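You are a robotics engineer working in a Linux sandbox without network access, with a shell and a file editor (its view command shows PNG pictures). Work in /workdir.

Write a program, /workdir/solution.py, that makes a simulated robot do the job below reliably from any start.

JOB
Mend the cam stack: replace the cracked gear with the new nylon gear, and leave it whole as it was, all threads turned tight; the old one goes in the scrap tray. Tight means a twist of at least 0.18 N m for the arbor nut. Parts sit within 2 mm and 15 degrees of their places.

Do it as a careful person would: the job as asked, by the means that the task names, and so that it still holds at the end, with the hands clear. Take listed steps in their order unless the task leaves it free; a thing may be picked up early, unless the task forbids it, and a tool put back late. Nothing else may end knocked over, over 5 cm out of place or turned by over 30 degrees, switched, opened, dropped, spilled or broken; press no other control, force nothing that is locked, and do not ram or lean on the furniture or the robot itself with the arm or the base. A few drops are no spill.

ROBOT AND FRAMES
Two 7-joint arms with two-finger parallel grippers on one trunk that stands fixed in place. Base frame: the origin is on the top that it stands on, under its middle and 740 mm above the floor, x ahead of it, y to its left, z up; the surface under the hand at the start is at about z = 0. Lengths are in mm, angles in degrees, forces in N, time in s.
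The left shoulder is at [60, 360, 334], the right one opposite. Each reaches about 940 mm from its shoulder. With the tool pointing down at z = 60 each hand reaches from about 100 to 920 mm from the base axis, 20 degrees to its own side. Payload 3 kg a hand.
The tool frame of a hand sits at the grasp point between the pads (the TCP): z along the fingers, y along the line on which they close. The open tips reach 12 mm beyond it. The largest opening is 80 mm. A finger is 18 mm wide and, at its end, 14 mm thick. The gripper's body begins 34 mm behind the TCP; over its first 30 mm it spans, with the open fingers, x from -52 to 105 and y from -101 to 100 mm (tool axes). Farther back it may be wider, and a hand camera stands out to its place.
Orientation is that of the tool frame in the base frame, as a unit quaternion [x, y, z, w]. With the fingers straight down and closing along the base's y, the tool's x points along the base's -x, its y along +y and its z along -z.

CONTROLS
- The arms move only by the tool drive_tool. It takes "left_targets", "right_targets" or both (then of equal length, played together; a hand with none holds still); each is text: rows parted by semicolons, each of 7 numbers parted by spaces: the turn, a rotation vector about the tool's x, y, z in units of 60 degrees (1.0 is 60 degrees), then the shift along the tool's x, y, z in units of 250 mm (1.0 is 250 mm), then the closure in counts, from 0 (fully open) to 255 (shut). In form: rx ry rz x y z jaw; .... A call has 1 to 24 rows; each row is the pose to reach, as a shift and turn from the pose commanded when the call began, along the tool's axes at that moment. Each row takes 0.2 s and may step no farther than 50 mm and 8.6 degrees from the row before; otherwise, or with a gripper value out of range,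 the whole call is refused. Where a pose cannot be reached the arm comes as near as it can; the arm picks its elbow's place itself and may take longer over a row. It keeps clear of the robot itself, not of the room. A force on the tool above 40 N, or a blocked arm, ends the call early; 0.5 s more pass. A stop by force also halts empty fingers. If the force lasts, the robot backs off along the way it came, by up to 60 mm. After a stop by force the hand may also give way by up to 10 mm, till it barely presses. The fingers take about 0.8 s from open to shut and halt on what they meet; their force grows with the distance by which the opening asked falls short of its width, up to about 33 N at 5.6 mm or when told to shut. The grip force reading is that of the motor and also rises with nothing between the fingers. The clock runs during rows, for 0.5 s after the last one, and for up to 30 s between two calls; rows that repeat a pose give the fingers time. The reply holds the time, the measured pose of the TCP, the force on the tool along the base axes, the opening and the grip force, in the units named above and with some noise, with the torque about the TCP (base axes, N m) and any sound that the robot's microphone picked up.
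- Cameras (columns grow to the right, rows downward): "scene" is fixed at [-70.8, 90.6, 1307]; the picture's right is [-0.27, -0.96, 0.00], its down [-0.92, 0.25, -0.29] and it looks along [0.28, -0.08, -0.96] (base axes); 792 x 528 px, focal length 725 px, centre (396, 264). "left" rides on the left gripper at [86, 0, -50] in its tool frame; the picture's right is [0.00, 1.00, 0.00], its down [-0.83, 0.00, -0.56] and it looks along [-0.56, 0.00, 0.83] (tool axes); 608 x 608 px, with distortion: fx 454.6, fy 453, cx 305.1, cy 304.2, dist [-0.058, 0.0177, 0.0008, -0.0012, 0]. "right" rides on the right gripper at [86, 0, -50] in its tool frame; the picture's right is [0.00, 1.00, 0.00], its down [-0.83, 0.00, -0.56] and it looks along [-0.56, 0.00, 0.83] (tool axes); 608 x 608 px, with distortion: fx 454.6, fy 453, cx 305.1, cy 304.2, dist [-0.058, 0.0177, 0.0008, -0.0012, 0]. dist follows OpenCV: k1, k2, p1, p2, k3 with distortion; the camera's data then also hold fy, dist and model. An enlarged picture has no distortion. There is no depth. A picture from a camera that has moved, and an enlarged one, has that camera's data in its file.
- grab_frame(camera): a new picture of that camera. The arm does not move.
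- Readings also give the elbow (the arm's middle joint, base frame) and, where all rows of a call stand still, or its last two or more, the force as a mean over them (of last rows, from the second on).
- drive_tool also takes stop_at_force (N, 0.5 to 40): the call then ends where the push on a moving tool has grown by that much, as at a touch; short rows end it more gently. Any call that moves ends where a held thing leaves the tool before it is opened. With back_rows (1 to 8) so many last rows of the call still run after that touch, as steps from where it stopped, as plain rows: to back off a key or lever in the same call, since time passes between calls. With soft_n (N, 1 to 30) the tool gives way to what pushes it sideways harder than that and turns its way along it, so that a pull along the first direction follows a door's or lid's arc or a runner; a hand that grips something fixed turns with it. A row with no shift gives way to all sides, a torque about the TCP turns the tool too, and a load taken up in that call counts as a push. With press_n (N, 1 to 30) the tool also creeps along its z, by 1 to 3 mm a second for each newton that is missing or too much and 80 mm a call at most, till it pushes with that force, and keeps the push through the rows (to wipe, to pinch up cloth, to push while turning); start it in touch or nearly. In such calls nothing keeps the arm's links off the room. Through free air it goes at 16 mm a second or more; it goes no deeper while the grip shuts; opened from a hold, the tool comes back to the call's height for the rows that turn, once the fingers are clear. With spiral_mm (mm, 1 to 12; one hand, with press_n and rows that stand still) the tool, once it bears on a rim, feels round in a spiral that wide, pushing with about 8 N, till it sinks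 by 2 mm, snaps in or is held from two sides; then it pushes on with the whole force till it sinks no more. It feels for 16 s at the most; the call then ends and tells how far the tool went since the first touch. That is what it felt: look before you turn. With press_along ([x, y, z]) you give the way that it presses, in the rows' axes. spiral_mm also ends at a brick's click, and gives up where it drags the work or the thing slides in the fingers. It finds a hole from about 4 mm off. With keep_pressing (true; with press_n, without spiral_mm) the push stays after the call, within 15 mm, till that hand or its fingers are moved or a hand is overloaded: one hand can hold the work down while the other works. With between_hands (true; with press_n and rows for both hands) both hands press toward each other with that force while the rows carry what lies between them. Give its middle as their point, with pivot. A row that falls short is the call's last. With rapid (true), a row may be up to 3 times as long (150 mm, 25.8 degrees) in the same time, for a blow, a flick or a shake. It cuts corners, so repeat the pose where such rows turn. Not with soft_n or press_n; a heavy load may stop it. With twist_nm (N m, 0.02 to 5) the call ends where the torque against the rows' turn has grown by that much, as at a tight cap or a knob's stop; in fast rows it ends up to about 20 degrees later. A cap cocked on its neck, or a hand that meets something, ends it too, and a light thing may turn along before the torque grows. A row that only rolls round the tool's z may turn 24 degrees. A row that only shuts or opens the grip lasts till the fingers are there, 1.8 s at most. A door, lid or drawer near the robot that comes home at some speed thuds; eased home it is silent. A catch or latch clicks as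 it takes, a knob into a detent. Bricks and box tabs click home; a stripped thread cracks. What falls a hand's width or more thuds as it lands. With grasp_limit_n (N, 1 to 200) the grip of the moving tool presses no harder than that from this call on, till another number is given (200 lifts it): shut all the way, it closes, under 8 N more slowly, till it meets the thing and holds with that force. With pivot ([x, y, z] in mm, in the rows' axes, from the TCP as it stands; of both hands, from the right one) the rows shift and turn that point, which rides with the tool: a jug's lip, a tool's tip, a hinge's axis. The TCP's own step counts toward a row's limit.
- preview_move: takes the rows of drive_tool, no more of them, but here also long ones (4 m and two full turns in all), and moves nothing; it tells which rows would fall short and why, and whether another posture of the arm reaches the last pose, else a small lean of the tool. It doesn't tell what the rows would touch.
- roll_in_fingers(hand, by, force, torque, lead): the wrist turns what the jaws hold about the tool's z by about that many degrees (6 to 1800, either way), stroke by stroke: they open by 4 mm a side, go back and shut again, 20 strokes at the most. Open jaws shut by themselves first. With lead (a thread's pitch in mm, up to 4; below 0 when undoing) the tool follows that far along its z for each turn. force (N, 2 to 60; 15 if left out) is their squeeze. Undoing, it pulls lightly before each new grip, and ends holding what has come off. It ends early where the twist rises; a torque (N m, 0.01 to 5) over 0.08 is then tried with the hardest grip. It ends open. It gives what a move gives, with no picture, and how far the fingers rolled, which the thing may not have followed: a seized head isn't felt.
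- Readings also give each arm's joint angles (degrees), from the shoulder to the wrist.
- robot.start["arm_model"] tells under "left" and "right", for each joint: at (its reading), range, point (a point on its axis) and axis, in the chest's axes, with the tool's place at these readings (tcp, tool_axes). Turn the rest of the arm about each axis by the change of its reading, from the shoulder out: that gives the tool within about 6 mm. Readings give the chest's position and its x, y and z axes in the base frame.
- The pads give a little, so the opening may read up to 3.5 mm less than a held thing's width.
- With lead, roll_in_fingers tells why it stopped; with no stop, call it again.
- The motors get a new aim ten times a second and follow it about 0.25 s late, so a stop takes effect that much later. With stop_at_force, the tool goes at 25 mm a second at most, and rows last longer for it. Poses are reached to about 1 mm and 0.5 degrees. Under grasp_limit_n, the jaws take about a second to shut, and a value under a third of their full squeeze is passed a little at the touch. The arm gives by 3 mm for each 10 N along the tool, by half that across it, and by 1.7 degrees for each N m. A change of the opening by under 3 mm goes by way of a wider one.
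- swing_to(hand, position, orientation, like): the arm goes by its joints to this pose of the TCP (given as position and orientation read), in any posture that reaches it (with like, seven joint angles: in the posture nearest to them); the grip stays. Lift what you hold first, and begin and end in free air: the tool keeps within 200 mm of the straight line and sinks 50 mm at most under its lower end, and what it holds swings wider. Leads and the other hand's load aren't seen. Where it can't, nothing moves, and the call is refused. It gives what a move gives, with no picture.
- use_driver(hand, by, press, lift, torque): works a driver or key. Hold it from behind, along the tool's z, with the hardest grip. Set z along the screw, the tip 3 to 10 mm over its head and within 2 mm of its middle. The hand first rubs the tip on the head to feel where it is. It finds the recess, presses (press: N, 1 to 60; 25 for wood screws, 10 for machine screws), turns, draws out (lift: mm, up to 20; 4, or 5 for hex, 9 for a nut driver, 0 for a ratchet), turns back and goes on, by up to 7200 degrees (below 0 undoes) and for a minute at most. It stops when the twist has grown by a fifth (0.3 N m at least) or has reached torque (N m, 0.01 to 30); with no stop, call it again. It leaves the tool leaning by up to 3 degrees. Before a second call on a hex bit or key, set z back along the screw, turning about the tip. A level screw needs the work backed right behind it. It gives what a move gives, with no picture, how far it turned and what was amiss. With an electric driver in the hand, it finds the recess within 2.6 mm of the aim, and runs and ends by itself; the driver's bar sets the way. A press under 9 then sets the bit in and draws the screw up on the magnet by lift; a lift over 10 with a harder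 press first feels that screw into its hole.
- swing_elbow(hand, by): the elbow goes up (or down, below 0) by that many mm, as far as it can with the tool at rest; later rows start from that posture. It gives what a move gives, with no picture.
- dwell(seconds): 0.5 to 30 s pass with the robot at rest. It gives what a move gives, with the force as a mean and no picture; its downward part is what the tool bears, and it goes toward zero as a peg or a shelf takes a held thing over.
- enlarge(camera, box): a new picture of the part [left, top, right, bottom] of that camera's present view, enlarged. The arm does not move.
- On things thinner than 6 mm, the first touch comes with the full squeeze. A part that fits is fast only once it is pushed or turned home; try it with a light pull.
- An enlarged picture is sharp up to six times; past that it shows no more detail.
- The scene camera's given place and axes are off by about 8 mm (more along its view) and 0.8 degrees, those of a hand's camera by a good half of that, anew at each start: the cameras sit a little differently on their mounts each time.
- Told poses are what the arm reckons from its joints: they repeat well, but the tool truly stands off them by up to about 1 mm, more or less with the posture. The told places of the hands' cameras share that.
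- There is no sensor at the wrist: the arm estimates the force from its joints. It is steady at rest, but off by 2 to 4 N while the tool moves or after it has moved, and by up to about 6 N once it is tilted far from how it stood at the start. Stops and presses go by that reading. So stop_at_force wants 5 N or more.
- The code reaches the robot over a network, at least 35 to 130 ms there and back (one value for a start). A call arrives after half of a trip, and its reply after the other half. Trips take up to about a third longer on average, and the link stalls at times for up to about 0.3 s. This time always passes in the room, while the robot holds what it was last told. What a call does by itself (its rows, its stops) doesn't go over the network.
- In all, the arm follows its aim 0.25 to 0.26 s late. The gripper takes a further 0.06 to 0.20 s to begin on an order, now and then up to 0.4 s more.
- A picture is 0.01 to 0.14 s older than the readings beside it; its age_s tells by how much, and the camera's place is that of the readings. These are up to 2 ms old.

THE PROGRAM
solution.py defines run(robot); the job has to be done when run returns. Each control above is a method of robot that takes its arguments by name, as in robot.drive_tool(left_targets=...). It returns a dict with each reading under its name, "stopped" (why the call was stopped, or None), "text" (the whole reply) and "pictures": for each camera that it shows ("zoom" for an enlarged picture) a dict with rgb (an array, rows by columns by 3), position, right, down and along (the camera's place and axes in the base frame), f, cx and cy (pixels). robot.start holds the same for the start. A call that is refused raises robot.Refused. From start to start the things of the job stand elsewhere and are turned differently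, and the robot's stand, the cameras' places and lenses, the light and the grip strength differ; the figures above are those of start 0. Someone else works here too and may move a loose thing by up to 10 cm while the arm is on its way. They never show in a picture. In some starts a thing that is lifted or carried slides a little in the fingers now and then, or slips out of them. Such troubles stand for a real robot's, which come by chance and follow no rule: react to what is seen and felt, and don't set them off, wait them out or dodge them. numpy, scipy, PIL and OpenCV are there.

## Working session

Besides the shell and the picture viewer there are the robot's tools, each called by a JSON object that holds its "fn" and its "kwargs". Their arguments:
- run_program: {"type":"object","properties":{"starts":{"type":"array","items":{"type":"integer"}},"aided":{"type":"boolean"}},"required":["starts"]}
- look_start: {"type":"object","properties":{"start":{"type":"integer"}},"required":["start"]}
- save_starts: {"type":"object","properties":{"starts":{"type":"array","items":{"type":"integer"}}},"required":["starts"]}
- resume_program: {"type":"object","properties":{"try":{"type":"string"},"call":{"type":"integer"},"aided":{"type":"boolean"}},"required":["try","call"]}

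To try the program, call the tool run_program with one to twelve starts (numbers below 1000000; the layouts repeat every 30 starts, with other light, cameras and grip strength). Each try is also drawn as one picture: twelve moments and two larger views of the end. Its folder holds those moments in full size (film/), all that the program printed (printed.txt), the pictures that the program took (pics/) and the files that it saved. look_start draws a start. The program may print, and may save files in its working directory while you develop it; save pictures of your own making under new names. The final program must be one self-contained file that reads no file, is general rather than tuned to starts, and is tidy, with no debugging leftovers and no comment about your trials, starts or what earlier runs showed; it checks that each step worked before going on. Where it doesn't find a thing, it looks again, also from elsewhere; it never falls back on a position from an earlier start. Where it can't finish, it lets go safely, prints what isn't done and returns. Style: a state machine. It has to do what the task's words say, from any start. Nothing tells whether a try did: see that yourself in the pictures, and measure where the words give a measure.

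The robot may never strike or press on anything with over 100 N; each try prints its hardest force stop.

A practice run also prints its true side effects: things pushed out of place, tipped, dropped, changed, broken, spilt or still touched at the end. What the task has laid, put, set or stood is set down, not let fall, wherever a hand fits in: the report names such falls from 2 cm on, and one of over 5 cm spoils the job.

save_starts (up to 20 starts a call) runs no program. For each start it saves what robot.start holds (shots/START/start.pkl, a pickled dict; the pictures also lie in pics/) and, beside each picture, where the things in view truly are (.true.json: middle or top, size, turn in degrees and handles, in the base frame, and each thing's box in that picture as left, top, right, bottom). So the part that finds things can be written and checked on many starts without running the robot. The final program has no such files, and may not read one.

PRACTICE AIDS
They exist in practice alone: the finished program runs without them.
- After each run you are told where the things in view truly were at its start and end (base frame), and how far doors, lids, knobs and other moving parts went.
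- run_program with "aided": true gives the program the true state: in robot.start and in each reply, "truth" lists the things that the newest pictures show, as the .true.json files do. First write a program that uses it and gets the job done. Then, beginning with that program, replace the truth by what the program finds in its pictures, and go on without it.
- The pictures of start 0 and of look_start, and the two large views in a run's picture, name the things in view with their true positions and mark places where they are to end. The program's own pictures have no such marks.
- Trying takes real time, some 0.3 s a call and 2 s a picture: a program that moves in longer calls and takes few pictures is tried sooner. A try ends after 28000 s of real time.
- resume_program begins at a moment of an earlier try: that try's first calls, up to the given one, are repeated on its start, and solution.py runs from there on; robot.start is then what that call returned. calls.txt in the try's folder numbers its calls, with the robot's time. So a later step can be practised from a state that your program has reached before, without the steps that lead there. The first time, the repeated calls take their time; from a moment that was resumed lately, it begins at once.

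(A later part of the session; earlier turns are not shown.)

```bash
cd /workdir; cat src/4_arm.py src/5_bench.py
```

```text
# ---------------------------------------------------------------------------------- arms

class Chain:
    """Kinematics of one arm, with its elbow kept upright."""

    def __init__(self, model, chest):
        self.at = np.array(model["at"], float)
        self.low, self.high = np.array(model["range"], float).T
        self.low[3] = 30
        self.points = np.array(model["point"]) + chest
        self.axes = np.array(model["axis"], float)
        self.tool = shift(*(np.array(model["tcp"]) + chest))
        self.tool[:3, :3] = Rotation.from_matrix(np.transpose(model["tool_axes"])).as_matrix()
        self.solved = {}

    def forward(self, joints):
        """Tool pose, and a point and the axis of each joint."""
        link, points, axes = np.eye(4), [], []
        for point, axis, angle in zip(self.points, self.axes, joints - self.at):
            points.append(carry(link, point))
            axes.append(link[:3, :3] @ axis)
            link = link @ shift(*point) @ turn(*(axis * angle)) @ shift(*-point)
        return link @ self.tool, np.array(points), np.array(axes)

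    def solve(self, goal):
        """Joint angles for the goal and their least distance from a limit (below 0: out of reach)."""
        key = goal.round(3).tobytes()
        if key not in self.solved:
            self.solved[key] = self.home_in(goal)
        return self.solved[key]

    def forearm(self, goal):
        """Frame of the forearm with the tool at the goal: at the wrist, y along its axis, z away from the elbow."""
        _, points, axes = self.forward(self.solve(goal)[0])
        along = axes[4] * np.sign(axes[4] @ (points[5] - points[3]))
        frame = shift(*points[5])
        frame[:3, :3] = np.transpose([np.cross(axes[5], along), axes[5], along])
        return frame

    def home_in(self, goal):
        away = place(goal) - self.points[0]
        joints = np.array([self.axes[0, 2] * math.degrees(math.atan2(away[1], away[0])), 10, 0, 125, 0, 50, 0])
        joints[6] = self.axes[6, 2] * (heading_of(goal) - heading_of(self.forward(joints)[0]))
        for _ in range(25):
            tool, points, axes = self.forward(joints)
            error = step_to(tool, goal) * [1, 1, 1, 3, 3, 3]
            if norm(error) < 1:
                middle = (self.low + self.high) / 2
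                joints = middle + wrap(joints - middle)
                return joints, np.minimum(joints - self.low, self.high - joints).min()
            rates = np.c_[np.radians(np.cross(axes, place(tool) - points)), 3 * axes]
            rates[2] = 0
            change = np.linalg.solve(rates @ rates.T + 0.02 * np.eye(7), rates @ error)
            joints = joints + change / max(1, abs(change).max() / 25)
        return joints, -90.0


def paced(poses, stride):
    """Poses along a path, one for each row, easing in and out."""
    steps = [step_to(a, b) for a, b in zip(poses, poses[1:])]
    marks = np.cumsum([0] + [max(norm(s[:3]) / stride, norm(s[3:]) / 8.2, 1e-6) for s in steps])
    count = math.ceil(marks[-1])
    shares = np.cumsum([0.3, 0.7] + [1] * (count - 1) + [0.3]) if count > 1 else np.ones(1)
    where = np.interp(shares / shares[-1] * marks[-1], marks, range(len(marks)))
    legs = np.minimum(where.astype(int), len(steps) - 1)
    return [nudge(poses[leg], steps[leg] * (at - leg)) for leg, at in zip(legs, where)]


class Aim:
    """Estimate of the commanded pose. Rows count from it, and friction scatters the tool round it."""

    SCATTER = np.diag([0.45] * 3 + [0.25] * 3) ** 2

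    def __init__(self, measured):
        self.pose, self.doubt = measured, 3 * self.SCATTER

    def advance(self, goal):
        lever = np.eye(6)
        lever[:3, 3:] = np.radians(np.cross(np.eye(3), place(goal) - place(self.pose))).T
        self.pose, self.doubt = goal, lever @ self.doubt @ lever.T + 0.01 * self.SCATTER

    def correct(self, measured):
        miss = step_to(self.pose, measured)
        if miss @ inv(self.doubt + self.SCATTER) @ miss > 40:
            self.doubt = self.doubt + 9 * self.SCATTER
        gain = self.doubt @ inv(self.doubt + self.SCATTER)
        self.pose, self.doubt = nudge(self.pose, gain @ miss), self.doubt - gain @ self.doubt


class Arm:
    """One arm with its gripper and its camera."""

    def __init__(self, robot, side):
        self.robot, self.side = robot, side
        self.reply = robot.start
        self.chain = Chain(robot.start["arm_model"][side], robot.start["chest position"])
        self.shoulder = self.chain.points[0]
        self.aim = Aim(self.pose)
        self.opening = FULLY_OPEN
        self.mount = CAMERA_MOUNT
        self.pad_view = None
        self.load = None
        self.hold = None

    def read(self, name):
        return np.array(self.reply[self.side + "_" + name], float)

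    @property
    def pose(self):
        pose = shift(*self.read("position"))
        pose[:3, :3] = Rotation.from_quat(self.read("orientation")).as_matrix()
        return pose

    def rows(self, poses):
        """The poses as this hand's rows; a turn may run on past half a circle."""
        back, spin, rows = inv(self.aim.pose), np.zeros(3), []
        jaw = round(255 * (1 - self.opening / FULLY_OPEN))
        for pose in poses:
            short = rotvec(back @ pose)
            ways = np.array([short, short * (1 - 360 / max(norm(short), 1e-6))])
            spin = ways[norm(ways - spin, axis=1).argmin()] if norm(spin) > 90 else short
            rows.append(" ".join("%.5f" % v for v in (*spin / 60, *place(back @ pose) / 250)) + " %d" % jaw)
        return {self.side + "_targets": "; ".join(rows)}

    def can_follow(self, poses):
        try:
            return "every row is in reach" in self.robot.preview_move(**self.rows(poses))["text"]
        except self.robot.Refused:
            return False

    def drive(self, poses, **options):
        """Play the poses as rows; returns why the arm stopped early, or None."""
        while poses:
            poses = paced([self.aim.pose, poses[0]], 48) + poses[1:]
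            batch, poses = poses[:21], poses[21:]
            self.reply = self.robot.drive_tool(**self.rows(batch), **options)
            self.aim.advance(batch[-1])
            if self.reply["stopped"] or "out of reach" in self.reply["text"]:
                self.aim = Aim(self.pose)
                return self.reply["stopped"] or "out of reach"
        return None

    def follow(self, *legs):
        """Move through free air along the legs, each a list of poses."""
        poses = [pose for leg in legs for pose in paced(leg, 30 if self.load else 44)]
        stopped = self.drive(poses + poses[-1:])
        self.check_load()
        if stopped:
            raise Setback("the %s arm stopped on its way: %s" % (self.side, stopped))
        self.aim.correct(self.pose)

    def move(self, goal):
        self.follow([self.aim.pose, goal])

    def rise(self, height):
        self.move(shift(z=height) @ self.aim.pose)

    def feel(self, goal, stride, force):
        """Move slowly toward the goal; True if a touch ended the move."""
        start = self.aim.pose
        step = step_to(start, goal)
        count = math.ceil(max(norm(step[:3]) / stride, norm(step[3:]) / 4, 1))
        stopped = self.drive([nudge(start, step * (k + 1) / count) for k in range(count)], stop_at_force=force)
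        self.check_load()
        return bool(stopped)

    def feel_round(self):
        """Bear down on a rim and feel round in a small spiral until the load sinks."""
        self.drive([self.aim.pose] * 3, press_n=8, spiral_mm=3, press_along=(-self.pose[2, :3]).tolist())
        self.aim = Aim(self.pose)
        self.check_load()

    def set_jaws(self, opening):
        self.opening = min(opening, FULLY_OPEN)
        self.drive([self.aim.pose] * 2)

    def holds(self, part):
        return abs(self.read("width") - part.width) < 3.5

    def check_load(self):
        if self.load and self.read("width") < 0.7 * self.load.width:
            lost, self.load = self.load, None
            lost.pose = None
            raise Setback("the %s slipped out of the fingers" % lost.name)

    def roll(self, **options):
        """Turn a nut stroke by stroke; returns why the turning ended early, or None."""
        self.reply = self.robot.roll_in_fingers(hand=self.side, **options)
        self.aim = Aim(self.pose)
        return self.reply["stopped"]

    def raise_elbow(self):
        """Bring the elbow back up if it has drifted sideways."""
        joints = self.read("joint angles")
        if abs(math.sin(math.radians(joints[1])) * math.sin(math.radians(joints[2]))) > 0.1:
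            self.reply = self.robot.swing_elbow(hand=self.side, by=200)
            self.aim.correct(self.pose)
            self.check_load()

    def swing(self, goal):
        """Go to the goal by the joints, into the upright posture."""
        self.reply = self.robot.swing_to(
            hand=self.side, position=place(goal).tolist(), like=self.chain.solve(goal)[0].tolist(),
            orientation=Rotation.from_matrix(goal[:3, :3]).as_quat().tolist())
        self.aim = Aim(self.pose)
        self.check_load()
        if self.reply["stopped"]:
            raise Setback("the %s arm stopped in a swing: %s" % (self.side, self.reply["stopped"]))

    def picture(self, point=None, radius=0):
        """The camera's whole view, or the part within radius of a point."""
        centre, half = np.array([304, 304]), 304
        if point is not None:
            seen = carry(inv(self.pose @ self.mount), point)
            scale = self.robot.start["pictures"][self.side]["f"] / max(seen[2], 20)
            half = int(np.clip(radius * scale, 52, 304))
            centre = np.clip(304 + seen[:2] * scale, half, 608 - half).astype(int)
        box = np.r_[centre - half, centre + half].tolist()
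        return View(self, self.robot.enlarge(camera=self.side, box=box)["pictures"]["zoom"])


# ----------------------------------------------------------------------------- the bench

class Bench:
    """What is known of the things, and which room they leave the hands."""

    def __init__(self, arms):
        self.arms = arms
        self.holder, self.tray, self.nut = make_holder(), make_tray(), make_nut()
        self.old_gear, self.new_gear = make_gear("cracked gear", "yellow"), make_gear("nylon gear", "white")
        self.cams = [make_cam(*cam) for cam in CAMS]
        self.things = [self.holder, self.tray, self.new_gear, self.old_gear, *self.cams, self.nut]
        self.stack = [self.old_gear, *self.cams, self.nut]
        self.board = None
        self.bumps = []
        mast = [grid(range(-30, 91, 15), (-45, -22, 0, 22, 45), (40, 70, 100))]
        mast += [contour(28, z, 10)[:, 0] + [60 - z / 3, 0, 0] for z in range(130, 600, 40)]
        columns = [contour(72, z, 20)[:, 0] + arm.shoulder * [1, 1, 0] for arm in arms for z in range(10, 420, 40)]
        self.mast, self.robot_body = np.vstack(mast), np.vstack(mast + columns)

    def missing(self):
        away = self.stack + [arm.load for arm in self.arms]
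        return [thing for thing in self.things if thing.pose is None and thing not in away]

    def seat(self, level):
        """Pose of the part that has so many parts of the stack below it."""
        return self.holder.pose @ shift(z=COLLAR_TOP + sum(part.height for part in self.stack[:level]))

    def is_scrapped(self):
        if self.old_gear.pose is None or self.tray.pose is None:
            return False
        inside = inv(self.tray.pose) @ self.old_gear.lying(self.old_gear.pose)
        return np.all(abs(place(inside) - [0, 0, TRAY_FLOOR]) < [22, 27, 5]) and tilt(inside) < 10

    def on_board(self, points, margin=0):
        pose, half = self.board
        return np.all(abs(carry(inv(pose), points)[..., :2]) < half - margin, axis=-1)

    def set_board(self, plans):
        area = np.any([plan.board for plan in plans], axis=0)
        count, labels, stats, _ = cv2.connectedComponentsWithStats(area.astype(np.uint8))
        if count < 2:
            raise Setback("the board is not in view")
        largest = labels == 1 + stats[1:, cv2.CC_STAT_AREA].argmax()
        centre, _, angle = cv2.minAreaRect(PLAN[largest].astype(np.float32))
        pose = shift(*centre, BOARD_TOP) @ turn(z=(angle + 45) % 90 - 45)
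        self.board = pose, abs((PLAN[largest] - centre) @ pose[:2, :2]).max(axis=0) + 3

    def obstacles(self, but=()):
        """Points on all that a hand must not touch; the leaflet leans back behind the board."""
        points = [self.robot_body, *self.bumps]
        if self.board:
            pose, half = self.board
            leaflet = grid([half[0] + 15], np.arange(-half[1], half[1], 20), range(0, 270, 22))
            points.append(carry(pose, leaflet + leaflet[:, 2:] * [0.42, 0, 0]))
        points += [carry(thing.pose, thing.surface) for thing in self.things
                   if thing.pose is not None and thing not in but]
        if self.holder.pose is not None and self.holder not in but:
            points += [carry(self.seat(level), part.surface) for level, part in enumerate(self.stack)]
        return np.vstack(points)

    def free_spots(self, part):
        """Places on the board with room for the part."""
        board, half = self.board
        rows = [np.r_[size - 30, np.arange(size - 48, 40 - size, -26), 30 - size] for size in half]
        spots = carry(board, grid(*rows, [0]))
        points = self.obstacles()
        low = points[points[:, 2] < 60, :2]
        if self.tray.pose is not None:
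            low = np.vstack([low, place(self.tray.pose)[:2]])
        return [spot for spot in spots if norm(low - spot[:2], axis=1).min() > part.radius + 18]

    def headroom(self, points):
        ground = BOARD_TOP * self.on_board(points) if self.board else BOARD_TOP
        return (points[:, 2] - ground).min()

    def hide_stack(self, view, levels):
        """Hide the arbor and the lowest parts on it."""
        view.hide(carry(self.holder.pose, np.vstack([contour(13.5, z, 12)[:, 0] for z in (16, COLLAR_TOP)])))
        self.hide_arbor(view, COLLAR_TOP)
        for level, part in enumerate(self.stack[:levels]):
            view.hide(carry(self.seat(level), part.surface))

    def hide_arbor(self, view, above):
        if above < STUD_TOP:
            radius = 6.3 if above < SHOULDER else 4
            view.hide(carry(self.holder.pose, np.vstack([contour(radius, z, 12)[:, 0] for z in (above, STUD_TOP)])))


def sweep(start, goal, swing, floor):
    """Tool poses from start to goal, with the heading turning by swing, no lower than floor."""
    leans = [rotvec(inv(attitude(heading_of(pose), 0)) @ pose) for pose in (start, goal)]
    haste = 3 if abs(swing) > 75 else 1
    poses = []
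    for share in np.linspace(0, 1, 31):
        lean = leans[0] * max(0, 1 - haste * share) + leans[1] * max(0, 1 - haste * (1 - share))
        x, y, z = place(start) + share * (place(goal) - place(start))
        poses.append(shift(x, y, max(z, floor)) @ attitude(heading_of(start) + share * swing, 0) @ turn(*lean))
    return poses


# Poses of the right arm (x, y, z, heading, slant): in free air over the bench, and out of the way.
HUB = (440, -170, 370, -90, 0)
HOME = (400, -400, 500, -110, 0)


class Pilot:
    """Takes the arms from place to place, one at a time, clear of everything known."""

    def __init__(self, bench):
        self.bench = bench
        self.at_rest = set()

    @staticmethod
    def room(arm, tool, opening, points, laden=True):
        """Least distance of the hand, its load and the forearm from the points."""
        room = gaps(tool, hand_boxes(opening), points).min()
        if arm.load and laden:
            room = min(room, gaps(tool @ arm.hold, arm.load.box, points).min())
        return min(room, gaps(arm.chain.forearm(tool), FOREARM, points).min()) if room > 0 else room

    def ease(self, arm, tools, opening, points, laden=False):
        """1 or more for poses with room and joint travel to spare, 0 or less for unfit ones."""
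        ease, hand = math.inf, corners(hand_boxes(opening))
        for tool in tools:
            ease = min(ease, (self.room(arm, tool, opening, points, laden) - 1) / 8)
            if ease <= 0 or self.bench.headroom(carry(tool, hand)) < -0.5:
                return 0
            joints, margin = arm.chain.solve(tool)
            if tilt(tool) < 150:
                margin = min(margin, joints[5] - 8)  # a slanted hand needs a bent wrist to be steered
            wrist = place(arm.chain.forearm(tool))
            other_shoulder = norm((wrist - arm.shoulder * [1, -1, 1])[:2])
            mast = norm(self.bench.mast - wrist, axis=1).min()
            ease = min(ease, (margin - 4) / 14, (other_shoulder - 250) / 50, (mast - 70) / 50)
        return ease

    def route(self, arm, goal):
        """Legs of the lowest clear way to the goal."""
        start, points = arm.aim.pose, self.bench.obstacles()
        change = (arm.chain.solve(goal)[0] - arm.read("joint angles")) * arm.chain.axes[:, 2]
        expected = change[[0, 2, 4, 6]].sum()
        swing = expected + wrap(heading_of(goal) - heading_of(start) - expected)
        hand = corners(hand_boxes(arm.opening))

        def room(tool):
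            return min(self.room(arm, tool, arm.opening, points), self.bench.headroom(carry(tool, hand)))

        wanted = min(18, room(start) - 1, room(goal) - 1)
        for floor in np.arange(min(start[2, 3], goal[2, 3]), 560, 15):
            path = sweep(start, goal, swing, floor)
            if all(room(tool) >= wanted for tool in path):
                return [[start, path[0]], path, [path[-1], goal]]
        return None

    def travel(self, arm, goal, onward=()):
        """Go to the goal if it and the onward poses are in reach; False if not."""
        legs = self.route(arm, goal)
        if not legs or not arm.can_follow([*legs[1][::2], goal, *onward]):
            return False
        arm.follow(*legs)
        return True

    @staticmethod
    def station(arm, x, y, z, heading, slant):
        """A pose that is given for the right arm and mirrored for the left one."""
        side = -np.sign(arm.shoulder[1])
        return shift(x, side * y, z) @ attitude(side * heading, slant)

    def untangle(self, arm):
        """Take the arm up into free air and swing it, by its joints, into its upright posture."""
        hub = self.station(arm, *HUB)
        self.at_rest.discard(arm)
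        arm.raise_elbow()
        if not self.travel(arm, hub):
            for aloft in (shift(60, 0, 90) @ arm.pose, shift(*place(hub)) @ attitude(heading_of(arm.pose), 0)):
                self.travel(arm, aloft)
        if arm.pose[2, 3] < 300:
            arm.feel(shift(z=330 - arm.pose[2, 3]) @ arm.aim.pose, 5, force=15)
        if arm.pose[2, 3] < 200:
            raise Setback("the %s arm cannot rise" % arm.side)
        arm.swing(hub)

    def rest(self, arm):
        """Take the arm out of the way."""
        if arm in self.at_rest:
            return
        home = self.station(arm, *HOME)
        if arm.pose[2, 3] < 390 or not self.travel(arm, home):
            self.untangle(arm)
            self.travel(arm, home)
        self.at_rest.add(arm)

    def call(self, arm):
        """Give this arm the bench to itself."""
        for other in self.bench.arms:
            if other is not arm:
                self.rest(other)
        if arm in self.at_rest:
            self.untangle(arm)
        arm.raise_elbow()

    def fitting(self, arm, choices, opening, points):
        """The first few choices that are easy for the arm, then the first few tight ones."""
        for least, most in [(1, math.inf), (0, 1)]:
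            yield from itertools.islice(
                (poses for poses in choices if least < self.ease(arm, poses, opening, points, laden=True) <= most), 8)

    def go(self, arms, choices, opening, but=()):
        """Take an arm to the first pose of one of the choices, whose other poses it can reach too.

        Earlier arms and choices are preferred. Returns the arm and the choice, or None.
        """
        points = self.bench.obstacles(but)
        for arm, afresh in itertools.product(arms, (False, True)):
            for count, poses in enumerate(self.fitting(arm, choices, opening, points)):
                if count == 0:
                    (self.untangle if afresh else self.call)(arm)
                if not arm.load:
                    arm.opening = opening
                if self.travel(arm, poses[0], poses[1:]):
                    return arm, poses
        return None
```

```bash
cd /workdir; sed -n 1,330p src/6_job.py
```

```text
# ------------------------------------------------------------------------------- the job

SLANT = 40.0
HOVER = 55.0
STANDOFF = 130.0
GAPE = 16.0
SEATED = 3.5
SQUARE = 9.0
NUT_LIFT = 3.5
ROLL = 810
TWIST = 45
RETRY_SPINS = (0, 7, -7)
MOST_SETBACKS = 12
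MOST_STEPS = 220
# Survey poses for the right arm (x, y, z, heading, slant); the left arm's are mirrored.
STATIONS = [(370, -170, 340, -20, 14), (340, 20, 340, 20, 20), (340, 200, 340, 55, 20)]
FURTHER_STATIONS = [(250, 230, 330, 30, 30), (240, 0, 330, 0, 34), (380, -60, 330, -70, 10),
                    (380, -330, 360, -40, 20)]
MEETING = (420, -10, 300, 90, 90)


class State(enum.Enum):
    """Each value names the method of Job that does the step and returns the next state."""
    START = "start"
    CHOOSE = "choose"
    SEARCH = "search"
    APPRAISE = "appraise"
    UNSCREW = "unscrew"
    LIFT_OFF = "lift_off"
    PARK = "park"
    SCRAP = "scrap"
    FETCH = "fetch"
    TURN_OVER = "turn_over"
    MOUNT = "mount"
    SCREW_DOWN = "screw_down"
    TIGHTEN = "tighten"
    INSPECT = "inspect"
    RECOVER = "recover"
    GIVE_UP = "give_up"
    UNLOAD = "unload"
    RETIRE = "retire"
    REPORT = "report"
    END = None


def headings_round(first, step=15):
    return sorted(np.arange(first - 180, first + 180, step), key=lambda heading: abs(heading - first))


class Job:
    """The state machine's steps."""

    def __init__(self, robot):
        self.robot = robot
        self.arms = [Arm(robot, "right"), Arm(robot, "left")]
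        self.bench = Bench(self.arms)
        self.pilot = Pilot(self.bench)
        self.cam_order = list(self.bench.cams)
        self.placed = 0  # how many parts, from the bottom up, are known to be as wanted
        self.top = np.eye(4)  # pose of the uppermost part relative to its seat
        self.misfits = 0
        self.awkward_spots = []
        self.foiled_grips = []

    @property
    def wanted(self):
        return [self.bench.new_gear, *self.cam_order, self.bench.nut]

    # -- moving and looking

    def use(self, arm):
        """Work with this arm from now on; its camera is calibrated the first time."""
        self.arm = arm
        if not arm.pad_view:
            calibrate_on_pads(arm.picture())

    def go(self, choices, opening, but=(), arms=None):
        """Go to one of the choices: with the loaded arm, else with the first of the arms that can."""
        arrived = self.pilot.go([self.arm] if self.arm.load else arms or self.arms, choices, opening, but)
        if not arrived:
            return None
        self.use(arrived[0])
        return arrived[1]

    def look(self, point=None, radius=0):
        """A picture with the fingers and their load left out."""
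        view = self.arm.picture(point, radius)
        view.hide_fingers()
        if self.arm.load:
            view.hide(carry(view.tool @ self.arm.hold, self.arm.load.surface * [1.05, 1.05, 1]))
        return view

    def sight_level(self, thing):
        """Measure the holder or the tray again; returns the view."""
        view = self.look(thing.middle(thing.pose), thing.radius + 4)
        unhidden = view.hidden.copy()
        if thing is self.bench.holder:
            self.bench.hide_stack(view, len(self.bench.stack))
        score, pose = fit_level(view, thing, thing.pose, 15, 10)
        view.hidden, view.fields = unhidden, {}
        thing.pose = levelled(pose) if score > SURE else None
        if thing.pose is None:
            raise Setback("the %s is not where it was" % thing.name)
        return view

    def sight_part(self, part):
        """Measure a loose part again."""
        view = self.look(part.middle(part.pose), part.radius + 14)
        score, pose = fit_part(view, part, part.pose, 12)
        if score < FOUND:
            part.pose = None
            raise Setback("the %s is not where it was" % part.name)
        part.pose = self.settled(part, pose, view)

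    def settled(self, part, pose, view):
        """The pose, made level if it is nearly so, and then set on the ground if it is about there."""
        face = part.lying(pose) @ shift(z=part.height)
        if tilt(face) > 5:
            return pose
        sight = place(face) - place(view.camera)
        above = self.bench.headroom(place(face)[None]) - part.height
        return shift(*-sight / sight[2] * above * (above < 2.5)) @ levelled(face) @ inv(face) @ pose

    def sight_load(self):
        """Measure how the part sits between the fingers."""
        arm, part = self.arm, self.arm.load
        view = arm.picture(part.middle(arm.pose @ arm.hold), part.radius + 7)
        score, pose = fit_part(view, part, view.tool @ arm.hold, 10, either_face=False)
        if score < FOUND:
            return False
        arm.hold = inv(view.tool) @ pose
        if not part.period:
            arm.hold = arm.hold @ turn(z=heading_of(inv(arm.hold)))
        return True

    def over_stack(self):
        """Look at the holder from above, with the hand as it takes parts off the arbor."""
        above = self.bench.holder.pose @ shift(z=STUD_TOP + 34)
        if not self.go([[above @ grip_pose(heading, SLANT)] for heading in (0, 30, -30, 60, -60)], FULLY_OPEN):
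            raise Stuck("no hand gets over the arbor")
        return self.sight_level(self.bench.holder)

    def on_arbor(self, view, part, level):
        """Fit a part on the arbor; returns the agreement and how it is raised and spun from its seat."""
        seat = self.bench.seat(level)
        height = place(inv(self.bench.holder.pose) @ seat)[2]
        self.bench.hide_arbor(view, height + part.height)
        spins = np.arange(-30, 31, 2.5)
        guesses = [seat @ shift(z=rise) @ turn(z=spin)
                   for rise in np.arange(0, STUD_TOP - height + 2, 3.0) for spin in spins[2 * abs(spins) <= part.period]]
        score, pose = fit_pose(view, part.edges, view.match(part.edges, guesses, 2, 0.6)[0], (2, 2, 9, 0.5, 0.5, 9))
        rise = place(inv(seat) @ pose)[2]
        return score * (apart(seat, pose) < 4 and rise > -4), shift(z=rise) @ turn(z=yaw(inv(seat) @ pose))

    def sight_top(self):
        """Check which part is uppermost on the arbor and how it sits there; returns the view."""
        stack, view = self.bench.stack, self.over_stack()
        level = len(stack) - 1
        unsorted = stack[0] is self.bench.old_gear and stack[-1] in self.bench.cams
        score, self.top, part = best_of(
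            (*self.on_arbor(view, part, level), part) for part in (stack[1:] if unsorted else stack[-1:]))
        if score < SURE:
            self.placed = min(self.placed, level)
            raise Setback("the %s is not on the arbor" % stack.pop().name)
        if unsorted:
            stack.remove(part)
            stack.append(part)
            self.cam_order[:level] = stack[1:]
        return view

    def spot(self, plan, thing):
        """Try to find a thing in a survey view, checking each likely place in an enlargement."""
        bench = self.bench
        allowed = PLAN[..., 0] < place(bench.board[0])[0] + bench.board[1][0] + 25
        for other in bench.things:
            if isinstance(other, Part) and other.pose is not None:
                allowed &= norm(PLAN - place(other.pose)[:2], axis=2) > 0.6 * other.radius
        places = plan.by_colour(thing, allowed)[:3]
        if isinstance(thing, Part):
            places[1:1] = plan.by_shape(thing, allowed)[:2]
        for x, y in places:
            guess = shift(x, y, BOARD_TOP)
            if isinstance(thing, Part):
                score, pose = fit_part(self.look(thing.middle(guess), thing.radius + 18), thing, guess, 14)
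                pose = self.settled(thing, pose, plan.view)
            else:
                rough = fit_level(plan.view, thing, guess, 70, 180)[1]
                score, pose = fit_level(self.look(thing.middle(rough), thing.radius + 8), thing, rough, 8, 4)
                pose = levelled(pose)
            if score > FOUND:
                thing.pose = pose
                return

    def survey(self, station):
        """Take a whole view from a survey pose; None if the arm cannot get there."""
        arm = self.arm if self.arm.load else self.arms[0]
        if not self.go([[self.pilot.station(arm, *station)]], FULLY_OPEN, arms=[arm]):
            return None
        view = self.look()
        if self.bench.holder.pose is not None:
            self.bench.hide_stack(view, len(self.bench.stack))
        return Plan(view)

    # -- handling

    def descend(self, part, grip, axis):
        """Bring the open fingers down round a part, along its axis."""
        arm = self.arm
        arm.move(shift(*axis * (part.height + 4)) @ grip)
        if arm.feel(shift(*axis * 3) @ grip, 3.5, force=8) or arm.feel(grip, 1.5, force=8):
            if norm(place(arm.pose) - place(grip)) > 2.5:
                raise Setback("the fingers met something beside the %s" % part.name)

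    def close_on(self, part, pose, grip):
        """Take a part that lies at the pose."""
        arm = self.arm
        self.descend(part, grip, part.lying(pose)[:3, 2])
        arm.set_jaws(0)
        if not arm.holds(part):
            raise Setback("the fingers did not get hold of the %s" % part.name)
        arm.load, arm.hold, part.pose = part, inv(arm.pose) @ pose, None

    def lower(self, goal, stride):
        """Lower the load toward a pose of its own; returns by how much it stays above it."""
        arm = self.arm
        for _ in range(2):
            arm.feel(goal @ inv(arm.hold), stride, force=7)
            short = place(inv(goal) @ arm.pose @ arm.hold)[2] * np.sign(goal[2, 2])
            if short < 3 or arm.read("force")[2] > 7:
                break
        return short

    def let_go(self):
        part, self.arm.load = self.arm.load, None
        self.arm.set_jaws(part.width + 8)
        return part

    def set_down(self, tool):
        """Set the load down where it would be with the tool at that pose."""
        arm = self.arm
        goal = tool @ arm.hold
        arm.move(shift(z=21) @ tool)
        if self.lower(shift(z=4) @ goal, 3) > 3 or self.lower(shift(z=-1) @ goal, 1) > 8:
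            self.bench.bumps.append(carry(goal, arm.load.surface))
            raise Setback("something is in the way of the %s" % arm.load.name)
        part = self.let_go()
        part.pose = goal
        arm.rise(HOVER)
        self.sight_part(part)

    def placings(self, spots):
        """Choices that set the load level on one of the spots, each a position and a heading."""
        arm = self.arm
        lying = arm.load.lying(arm.pose @ arm.hold)
        grip = inv(lying) @ arm.pose
        tips = min(0, carry(grip, corners(finger_boxes(arm.load.width)))[:, 2].min() - 0.3)
        tools = [shift(*spot) @ shift(z=-tips) @ turn(z=heading - heading_of(grip)) @ grip for spot, heading in spots]
        return [[shift(z=HOVER) @ tool, tool] for tool in tools]

    def handy_ways(self, part, spots):
        """Spots and facings from which the right hand can take a part ready for mounting.

        Easy ones away from the board's edge come first, and of these the ones that spoil the fewest others.
        """
        opening, points, ways = part.width + GAPE, self.bench.obstacles(), []
        spoilt, middles = np.zeros(len(spots)), np.reshape(spots, (-1, 3)) + [0, 0, part.height / 2]
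        for (index, spot), facing in itertools.product(enumerate(spots), range(-180, 180, 15)):
            grip = shift(*spot) @ grip_pose(facing, SLANT)
            ease = self.pilot.ease(self.arms[0], [grip, shift(z=HOVER) @ grip], opening, points)
            if ease > 0.2:
                ways.append((min(ease, 1.1 if self.bench.on_board(spot, 39) else 0.7), index, facing))
                spoilt += (ease > 0.6) * (gaps(grip, hand_boxes(opening), middles) < part.radius + 8)
        ways.sort(key=lambda way: (-way[0], spoilt[way[1]]))
        return [(spots[index], facing) for _, index, facing in ways]

    def mountable(self):
        """Whether the load sits in the fingers so that it can go onto the arbor."""
        off = step_to(grip_pose(0, SLANT), inv(self.arm.hold))
        return bool(np.all(abs(off) < [4, 3, 5, 4, 5, 10]))

    def take_nut(self):
        """Feel for the top of the nut on the arbor, then bring the open fingers round it.

        The fingertips stay well above the top cam, which they would drag round otherwise.
        Returns how far the nut stands above its seat.
        """
        bench, nut = self.bench, self.bench.nut
        seat = shift(*place(bench.seat(len(bench.stack) - 1)))
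        tops = [seat @ shift(z=nut.height - TIP_GAP) @ grip_pose(heading, 0) for heading in headings_round(-65, 30)]
        poses = self.go([[shift(z=16) @ top, shift(z=-12) @ top, top] for top in tops], nut.radius, but=[bench.holder])
        if not poses:
            raise Stuck("no hand gets at the nut")
        arm, top = self.arm, poses[-1]
        arm.set_jaws(nut.radius)
        arm.feel(shift(z=-5) @ top, 1, force=8)
        rise = place(arm.pose)[2] - place(top)[2]
        if rise < -SEATED:
            raise Setback("the fingers do not feel the nut")
        arm.move(shift(z=rise + 5) @ top)
        arm.set_jaws(nut.width + GAPE)
        self.descend(nut, shift(z=rise + TIP_GAP + NUT_LIFT - nut.height) @ top, seat[:3, 2])
        return rise

    def leave_nut(self):
        self.arm.set_jaws(self.bench.nut.width + GAPE)
        self.arm.rise(26)

    def slide_on(self, goal, stride, slack):
        """Lower the load along the arbor, feeling for the way if it catches; True if it got there."""
        arm = self.arm
        if self.lower(goal, stride) <= slack:
            return True
        arm.feel_round()
        held = arm.pose @ arm.hold
        arm.hold = inv(arm.pose) @ shift(*(place(goal) - place(held))[:2]) @ held
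        return self.lower(goal, stride) <= slack

    # -- states

    def start(self):
        """Survey the bench and calibrate the working hand's camera on the holder."""
        bench, plans, views = self.bench, [], []
        for arm in self.arms:
            arm.rise(max(0, 400 - place(arm.pose)[2]))
        for station in STATIONS:
            plan = self.survey(station)
            if plan:
                plans.append(plan)
                bench.set_board(plans)
```

```bash
cd /workdir; sed -n 331,660p src/6_job.py
```

```text
                for thing in bench.missing():
                    self.spot(plan, thing)
                if bench.holder.pose is not None:
                    views.append(self.look(bench.holder.middle(bench.holder.pose), bench.holder.radius + 4))
        if not plans:
            raise Stuck("the arm reaches no survey pose")
        if len(views) > 1:
            for view in views:
                bench.hide_stack(view, len(bench.stack))
            bench.holder.pose = levelled(calibrate_on_thing(self.arm, views, bench.holder.edges, bench.holder.pose))
        return State.CHOOSE

    def choose(self):
        """Pick the next step from where the parts are."""
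        bench, load, level = self.bench, self.arm.load, len(self.bench.stack)
        if bench.missing():
            return State.SEARCH
        if load is bench.old_gear:
            return State.SCRAP
        if load and tilt(self.arm.hold) < 90:
            return State.TURN_OVER
        if load:
            due = level == self.placed and load is self.wanted[level]
            return State.MOUNT if due and self.mountable() else State.PARK
        if level > self.placed:
            return State.APPRAISE
        return State.INSPECT if level == len(self.wanted) and bench.is_scrapped() else State.FETCH

    def search(self):
        """Look for whatever is missing: on the arbor, then from one survey pose after another."""
        bench = self.bench
        if bench.holder.pose is not None and not self.arm.load and bench.nut not in bench.stack:
            for part in [thing for thing in bench.missing() if isinstance(thing, Part)]:
                if self.on_arbor(self.over_stack(), part, len(bench.stack))[0] > SURE:
                    bench.stack.append(part)
        for station in 2 * (STATIONS + FURTHER_STATIONS):
            if not bench.missing():
                break
            plan = self.survey(station)
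            for thing in bench.missing() if plan else []:
                self.spot(plan, thing)
        if bench.missing():
            raise Stuck("the %s is nowhere to be seen" % bench.missing()[0].name)
        return State.CHOOSE

    def appraise(self):
        """Look at the uppermost part on the arbor and decide whether it stays."""
        self.sight_top()
        belongs = self.bench.stack == self.wanted[:self.placed + 1]
        if self.bench.nut in self.bench.stack:
            return State.SCREW_DOWN if belongs else State.UNSCREW
        if not belongs or place(self.top)[2] > SEATED or abs(yaw(self.top)) > SQUARE:
            return State.LIFT_OFF
        self.placed += 1
        return State.CHOOSE

    def unscrew(self):
        """Turn the nut off its thread and lift it clear."""
        for _ in range(6):
            self.take_nut()
            arm = self.arm
            arm.roll(by=-ROLL, force=30, lead=-PITCH)
            if arm.holds(self.bench.nut):
                arm.set_jaws(0)
                arm.load, arm.hold = self.bench.stack.pop(), inv(shift(z=NUT_LIFT) @ grip_pose(0, 0))
                return self.draw_off()
            self.leave_nut()
        raise Setback("the nut did not come off")

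    def draw_off(self):
        """Raise the load until it is clear of the stud."""
        arm, bench = self.arm, self.bench
        below = STUD_TOP - place(inv(bench.holder.pose) @ arm.pose @ arm.hold)[2]
        clear = shift(z=below + 3) @ arm.aim.pose
        if all(arm.feel(clear, 5, force=9) for _ in range(2)):
            bench.stack.append(self.let_go())
            raise Setback("the %s sticks on the arbor" % bench.stack[-1].name)
        arm.rise(17)
        self.sight_load()
        return State.CHOOSE

    def lift_off(self):
        """Take the uppermost cam or gear off the arbor."""
        bench = self.bench
        part, rise, spin = bench.stack[-1], place(self.top)[2], yaw(self.top)
        pose = bench.seat(len(bench.stack) - 1) @ shift(z=rise * (rise > SEATED)) @ turn(z=spin * (abs(spin) > SQUARE))
        grip = pose @ grip_pose(0, SLANT)
        above = shift(z=STUD_TOP + 30 - place(inv(bench.holder.pose) @ pose)[2]) @ grip
        if not self.go([[above, grip]], part.width + GAPE, but=[bench.holder]):
            raise Stuck("no hand gets at the %s" % part.name)
        self.close_on(part, pose, grip)
        bench.stack.pop()
        return self.draw_off()

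    def park(self):
        """Lay the load on a free spot of the board, from where it can be taken for mounting."""
        arm, part = self.arm, self.arm.load
        spots = [spot for spot in self.bench.free_spots(part)
                 if all(norm(spot - awkward) > 40 for awkward in self.awkward_spots)]
        skews = [heading_of(inv(part.lying(arm.pose @ arm.hold)) @ arm.pose)] if part.period else (0, -90, 180)
        handy = [(spot, facing + skew) for spot, facing in self.handy_ways(part, spots) for skew in skews]
        anyhow = itertools.product(spots, headings_round(heading_of(arm.pose), 45))
        poses = self.go(self.placings(handy), part.width + 8) or self.go(self.placings(anyhow), part.width + 8)
        if not poses:
            raise Stuck("there is no free spot for the %s" % part.name)
        self.set_down(poses[1])
        return State.CHOOSE

    def scrap(self):
        """Lay the cracked gear in the middle of the scrap tray."""
        tray = self.bench.tray
        for _ in range(3):
            before = tray.pose
            middle = carry(before, [0, 0, TRAY_FLOOR])
            spots = [(middle, heading) for heading in headings_round(heading_of(self.arm.pose))]
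            choices = [[shift(z=35) @ hover, tool] for hover, tool in self.placings(spots)]
            poses = self.go(choices, self.arm.load.width + 8)
            if not poses:
                return State.PARK
            self.sight_level(tray)
            if norm(step_to(before, tray.pose)) < 6:
                self.sight_load()
                self.set_down(self.placings([(carry(tray.pose, [0, 0, TRAY_FLOOR]), heading_of(poses[1]))])[0][1])
                break
        return State.CHOOSE

    def fetch(self):
        """Pick up the next part: ready for mounting if it lies well, otherwise any way it can be had."""
        bench = self.bench
        part = self.wanted[len(bench.stack)] if bench.is_scrapped() else bench.old_gear
        lying = part.lying(part.pose)

        def choices(headings, slants):
            grips = [lying @ grip_pose(heading, slant) for slant in slants for heading in headings]
            return [[shift(*lying[:3, 2] * HOVER) @ grip, grip] for grip in grips
                    if all(norm(step_to(grip, foiled)) > 20 for foiled in self.foiled_grips)]

        poses, headings = None, headings_round(heading_of(inv(lying) @ self.arm.pose))
        if part is not bench.old_gear and tilt(part.pose) < 10:
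            ready = choices([0] if part.period else headings, [SLANT])
            poses = self.go(ready, part.width + GAPE, [part], self.arms[:1])
            if not poses:
                self.awkward_spots.append(place(lying))
        poses = poses or self.go(choices(headings, [0]), part.width + GAPE, [part])
        poses = poses or self.go(choices(headings, [0, 20, 45]), part.width + 7, [part])
        if not poses:
            raise Stuck("no hand gets at the %s" % part.name)
        before = part.pose
        self.sight_part(part)
        if not part.period:
            part.pose = part.pose @ turn(z=yaw(inv(part.pose) @ before))
        if np.all(abs(step_to(before, part.pose)) < 6):
            self.foiled_grips.append(poses[1])
            self.close_on(part, part.pose, part.pose @ inv(before) @ poses[1])
            self.foiled_grips.clear()
            self.arm.rise(35)
            self.sight_load()
        return State.CHOOSE

    def turn_over(self):
        """Pass a part that is held by its underside to the other hand, which takes it by its top."""
        giver, part, pilot = self.arm, self.arm.load, self.pilot
        taker = next(arm for arm in self.arms if arm is not giver)
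        for arm in (giver, taker):
            pilot.untangle(arm)
        self.use(taker)
        self.use(giver)
        offer, free_face = pilot.station(giver, *MEETING) @ turn(z=45), part.lying(giver.hold)
        grips = [offer @ free_face @ grip_pose(heading_of(inv(free_face)) + across, 0) for across in (90, -90)]
        grip = max(grips, key=lambda tool: tool[2, 0])
        taker.opening = part.width + GAPE
        if not all(pilot.travel(arm, tool @ shift(z=-STANDOFF)) for arm, tool in ((giver, offer), (taker, grip))):
            raise Stuck("the hands do not meet to turn the %s over" % part.name)
        giver.move(offer)
        taker.move(grip @ shift(z=-part.height - 10))
        taker.feel(grip, 2, force=12)
        taker.set_jaws(0)
        if taker.holds(part):
            taker.load, taker.hold, giver.load = part, inv(taker.pose) @ giver.pose @ giver.hold, None
            self.use(taker)
        empty = giver if taker.load else taker
        empty.set_jaws(part.width + GAPE)
        for arm in (empty, self.arm):
            arm.move(arm.aim.pose @ shift(z=-STANDOFF))
            pilot.untangle(arm)
        if empty is taker:
            raise Setback("the %s hand did not take over the %s" % (taker.side, part.name))
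        self.sight_load()
        return State.CHOOSE

    def mount(self):
        """Put the load onto the arbor: a gear or a cam down to its seat, the nut onto the stud."""
        bench, arm, part = self.bench, self.arm, self.arm.load
        if not self.go([[bench.holder.pose @ shift(z=STUD_TOP + 22) @ inv(arm.hold)]], part.width):
            raise Stuck("the hand does not get the %s over the arbor" % part.name)
        if not (self.sight_load() and self.mountable()):
            return State.PARK
        self.sight_level(bench.holder)
        arbor = bench.holder.pose @ turn(z=RETRY_SPINS[self.misfits % len(RETRY_SPINS)])
        seat = place(inv(arbor) @ bench.seat(len(bench.stack)))[2]
        # A bore's flat passes close to the stud, so the part starts down a little to that side.
        aside = -0.9 * (part is not bench.nut)
        # Each stage: shift along the holder's x, height, stride, and how far short it may end.
        stages = [(0, STUD_TOP - 6, 1, 4)] if part is bench.nut else [
            (aside, SHOULDER + 6, 1.5, 3), (0, SHOULDER - 5, 1.2, 3), (0, seat + 2, 4, 7), (0, seat - 0.7, 1, 9)]
        for height in (11, 4):
            arm.move(arbor @ shift(aside, 0, STUD_TOP + height) @ inv(arm.hold))
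        for x, height, stride, slack in stages:
            if not self.slide_on(arbor @ shift(x, 0, height), stride, slack):
                self.misfits += 1
                raise Setback("the %s did not go onto the arbor" % part.name)
        self.misfits = 0
        bench.stack.append(self.let_go())
        arm.rise(arbor[2, 3] + STUD_TOP + 45 - place(arm.pose)[2])
        return State.CHOOSE

    def screw_down(self):
        """Run the nut down its thread until the twist rises."""
        for _ in range(4):
            self.take_nut()
            stopped = self.arm.roll(by=ROLL, force=30, lead=PITCH, torque=TIGHT + 0.06)
            self.leave_nut()
            if stopped:
                break
        return State.TIGHTEN

    def tighten(self):
        """Feel that the nut is down on the stack, twist it with the full grip and prove the torque."""
        if self.take_nut() > SEATED:
            self.placed -= 1
            raise Setback("the nut has not come down onto the stack")
        arm, grip = self.arm, self.arm.aim.pose
        for _ in range(3):
            arm.set_jaws(0)
            arm.drive([grip @ turn(z=angle) for angle in range(3, TWIST + 1, 3)], twist_nm=0.6)
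            arm.set_jaws(self.bench.nut.width + GAPE)
            arm.move(grip)
        stopped = arm.roll(by=180, force=30, lead=PITCH, torque=TIGHT + 0.03)
        self.leave_nut()
        if "torque asked" not in (stopped or ""):
            raise Setback("the nut is not tight yet")
        self.placed += 1
        return State.CHOOSE

    def inspect(self):
        """See that the top cam has kept its turn under the nut, and that the cracked gear lies in the tray."""
        bench, cams = self.bench, len(self.cam_order)
        view = self.sight_top()
        view.hide(carry(bench.seat(cams + 1), bench.nut.surface * [1.05, 1.05, 1]))
        score, off = self.on_arbor(view, self.cam_order[-1], cams)
        if score > FOUND and abs(yaw(off)) > SQUARE + 3:
            self.placed = 1
            raise Setback("the cams have turned with the nut")
        above = shift(*place(bench.tray.pose)) @ shift(z=130)
        views = [[above @ grip_pose(heading, slant)] for slant in (20, 0) for heading in headings_round(0, 30)]
        if self.go(views, FULLY_OPEN):
            self.sight_level(bench.tray)
            self.sight_part(bench.old_gear)
        return State.RETIRE if bench.is_scrapped() else State.CHOOSE

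    def recover(self):
        """Get the hand free and up after a step that failed."""
        arm = self.arm
        if not arm.load:
            arm.set_jaws(float(arm.read("width")) + 8)
        arm.feel(shift(z=max(20, BOARD_TOP + STUD_TOP + 45 - place(arm.pose)[2])) @ arm.pose, 5, force=15)
        return State.CHOOSE if self.bench.board else State.START

    def give_up(self):
        """Lay what is held on a free spot."""
        self.recover()
        if self.arm.load:
            self.park()
        return State.RETIRE

    def unload(self):
        """Lower what is held straight down until something bears it, and let go."""
        arm = self.arm
        if arm.load:
            arm.feel(shift(z=BOARD_TOP - arm.pose[2, 3]) @ arm.aim.pose, 3, force=8)
            self.let_go()
            arm.rise(HOVER)
        return State.RETIRE

    def retire(self):
        """Take the hands away."""
        for arm in self.arms:
            self.pilot.rest(arm)
        return State.REPORT

    def report(self):
        """Say what has been done and what has not."""
        undone = ["the %s is not in its place on the arbor" % part.name for part in self.wanted[self.placed:-1]]
        undone += ["the arbor nut is not tight on the mended stack"] * (self.placed < len(self.wanted))
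        undone += ["the cracked gear is not in the scrap tray"] * (not self.bench.is_scrapped())
        print("Not done: %s." % "; ".join(undone) if undone else
              "Done: the stack stands on the nylon gear, its nut is tight, and the cracked gear is in the tray.")
        return State.END


# Where a state of the wind-down leads if it fails.
LAST_RESORTS = {State.GIVE_UP: State.UNLOAD, State.UNLOAD: State.RETIRE, State.RETIRE: State.REPORT}


def run(robot):
    job, state, steps, setbacks = Job(robot), State.START, 0, 0
    while state is not State.END:
        steps += 1
        try:
            if steps == MOST_STEPS:
                raise Stuck("the job makes no headway")
            state = getattr(job, state.value)()
        except (Setback, robot.Refused) as trouble:
            print("Setback: %s" % trouble)
            setbacks += 1
            state = LAST_RESORTS.get(state, State.RECOVER if setbacks < MOST_SETBACKS else State.GIVE_UP)
        except Stuck as trouble:
            print("Cannot go on: %s" % trouble)
            state = LAST_RESORTS.get(state, State.GIVE_UP)
```

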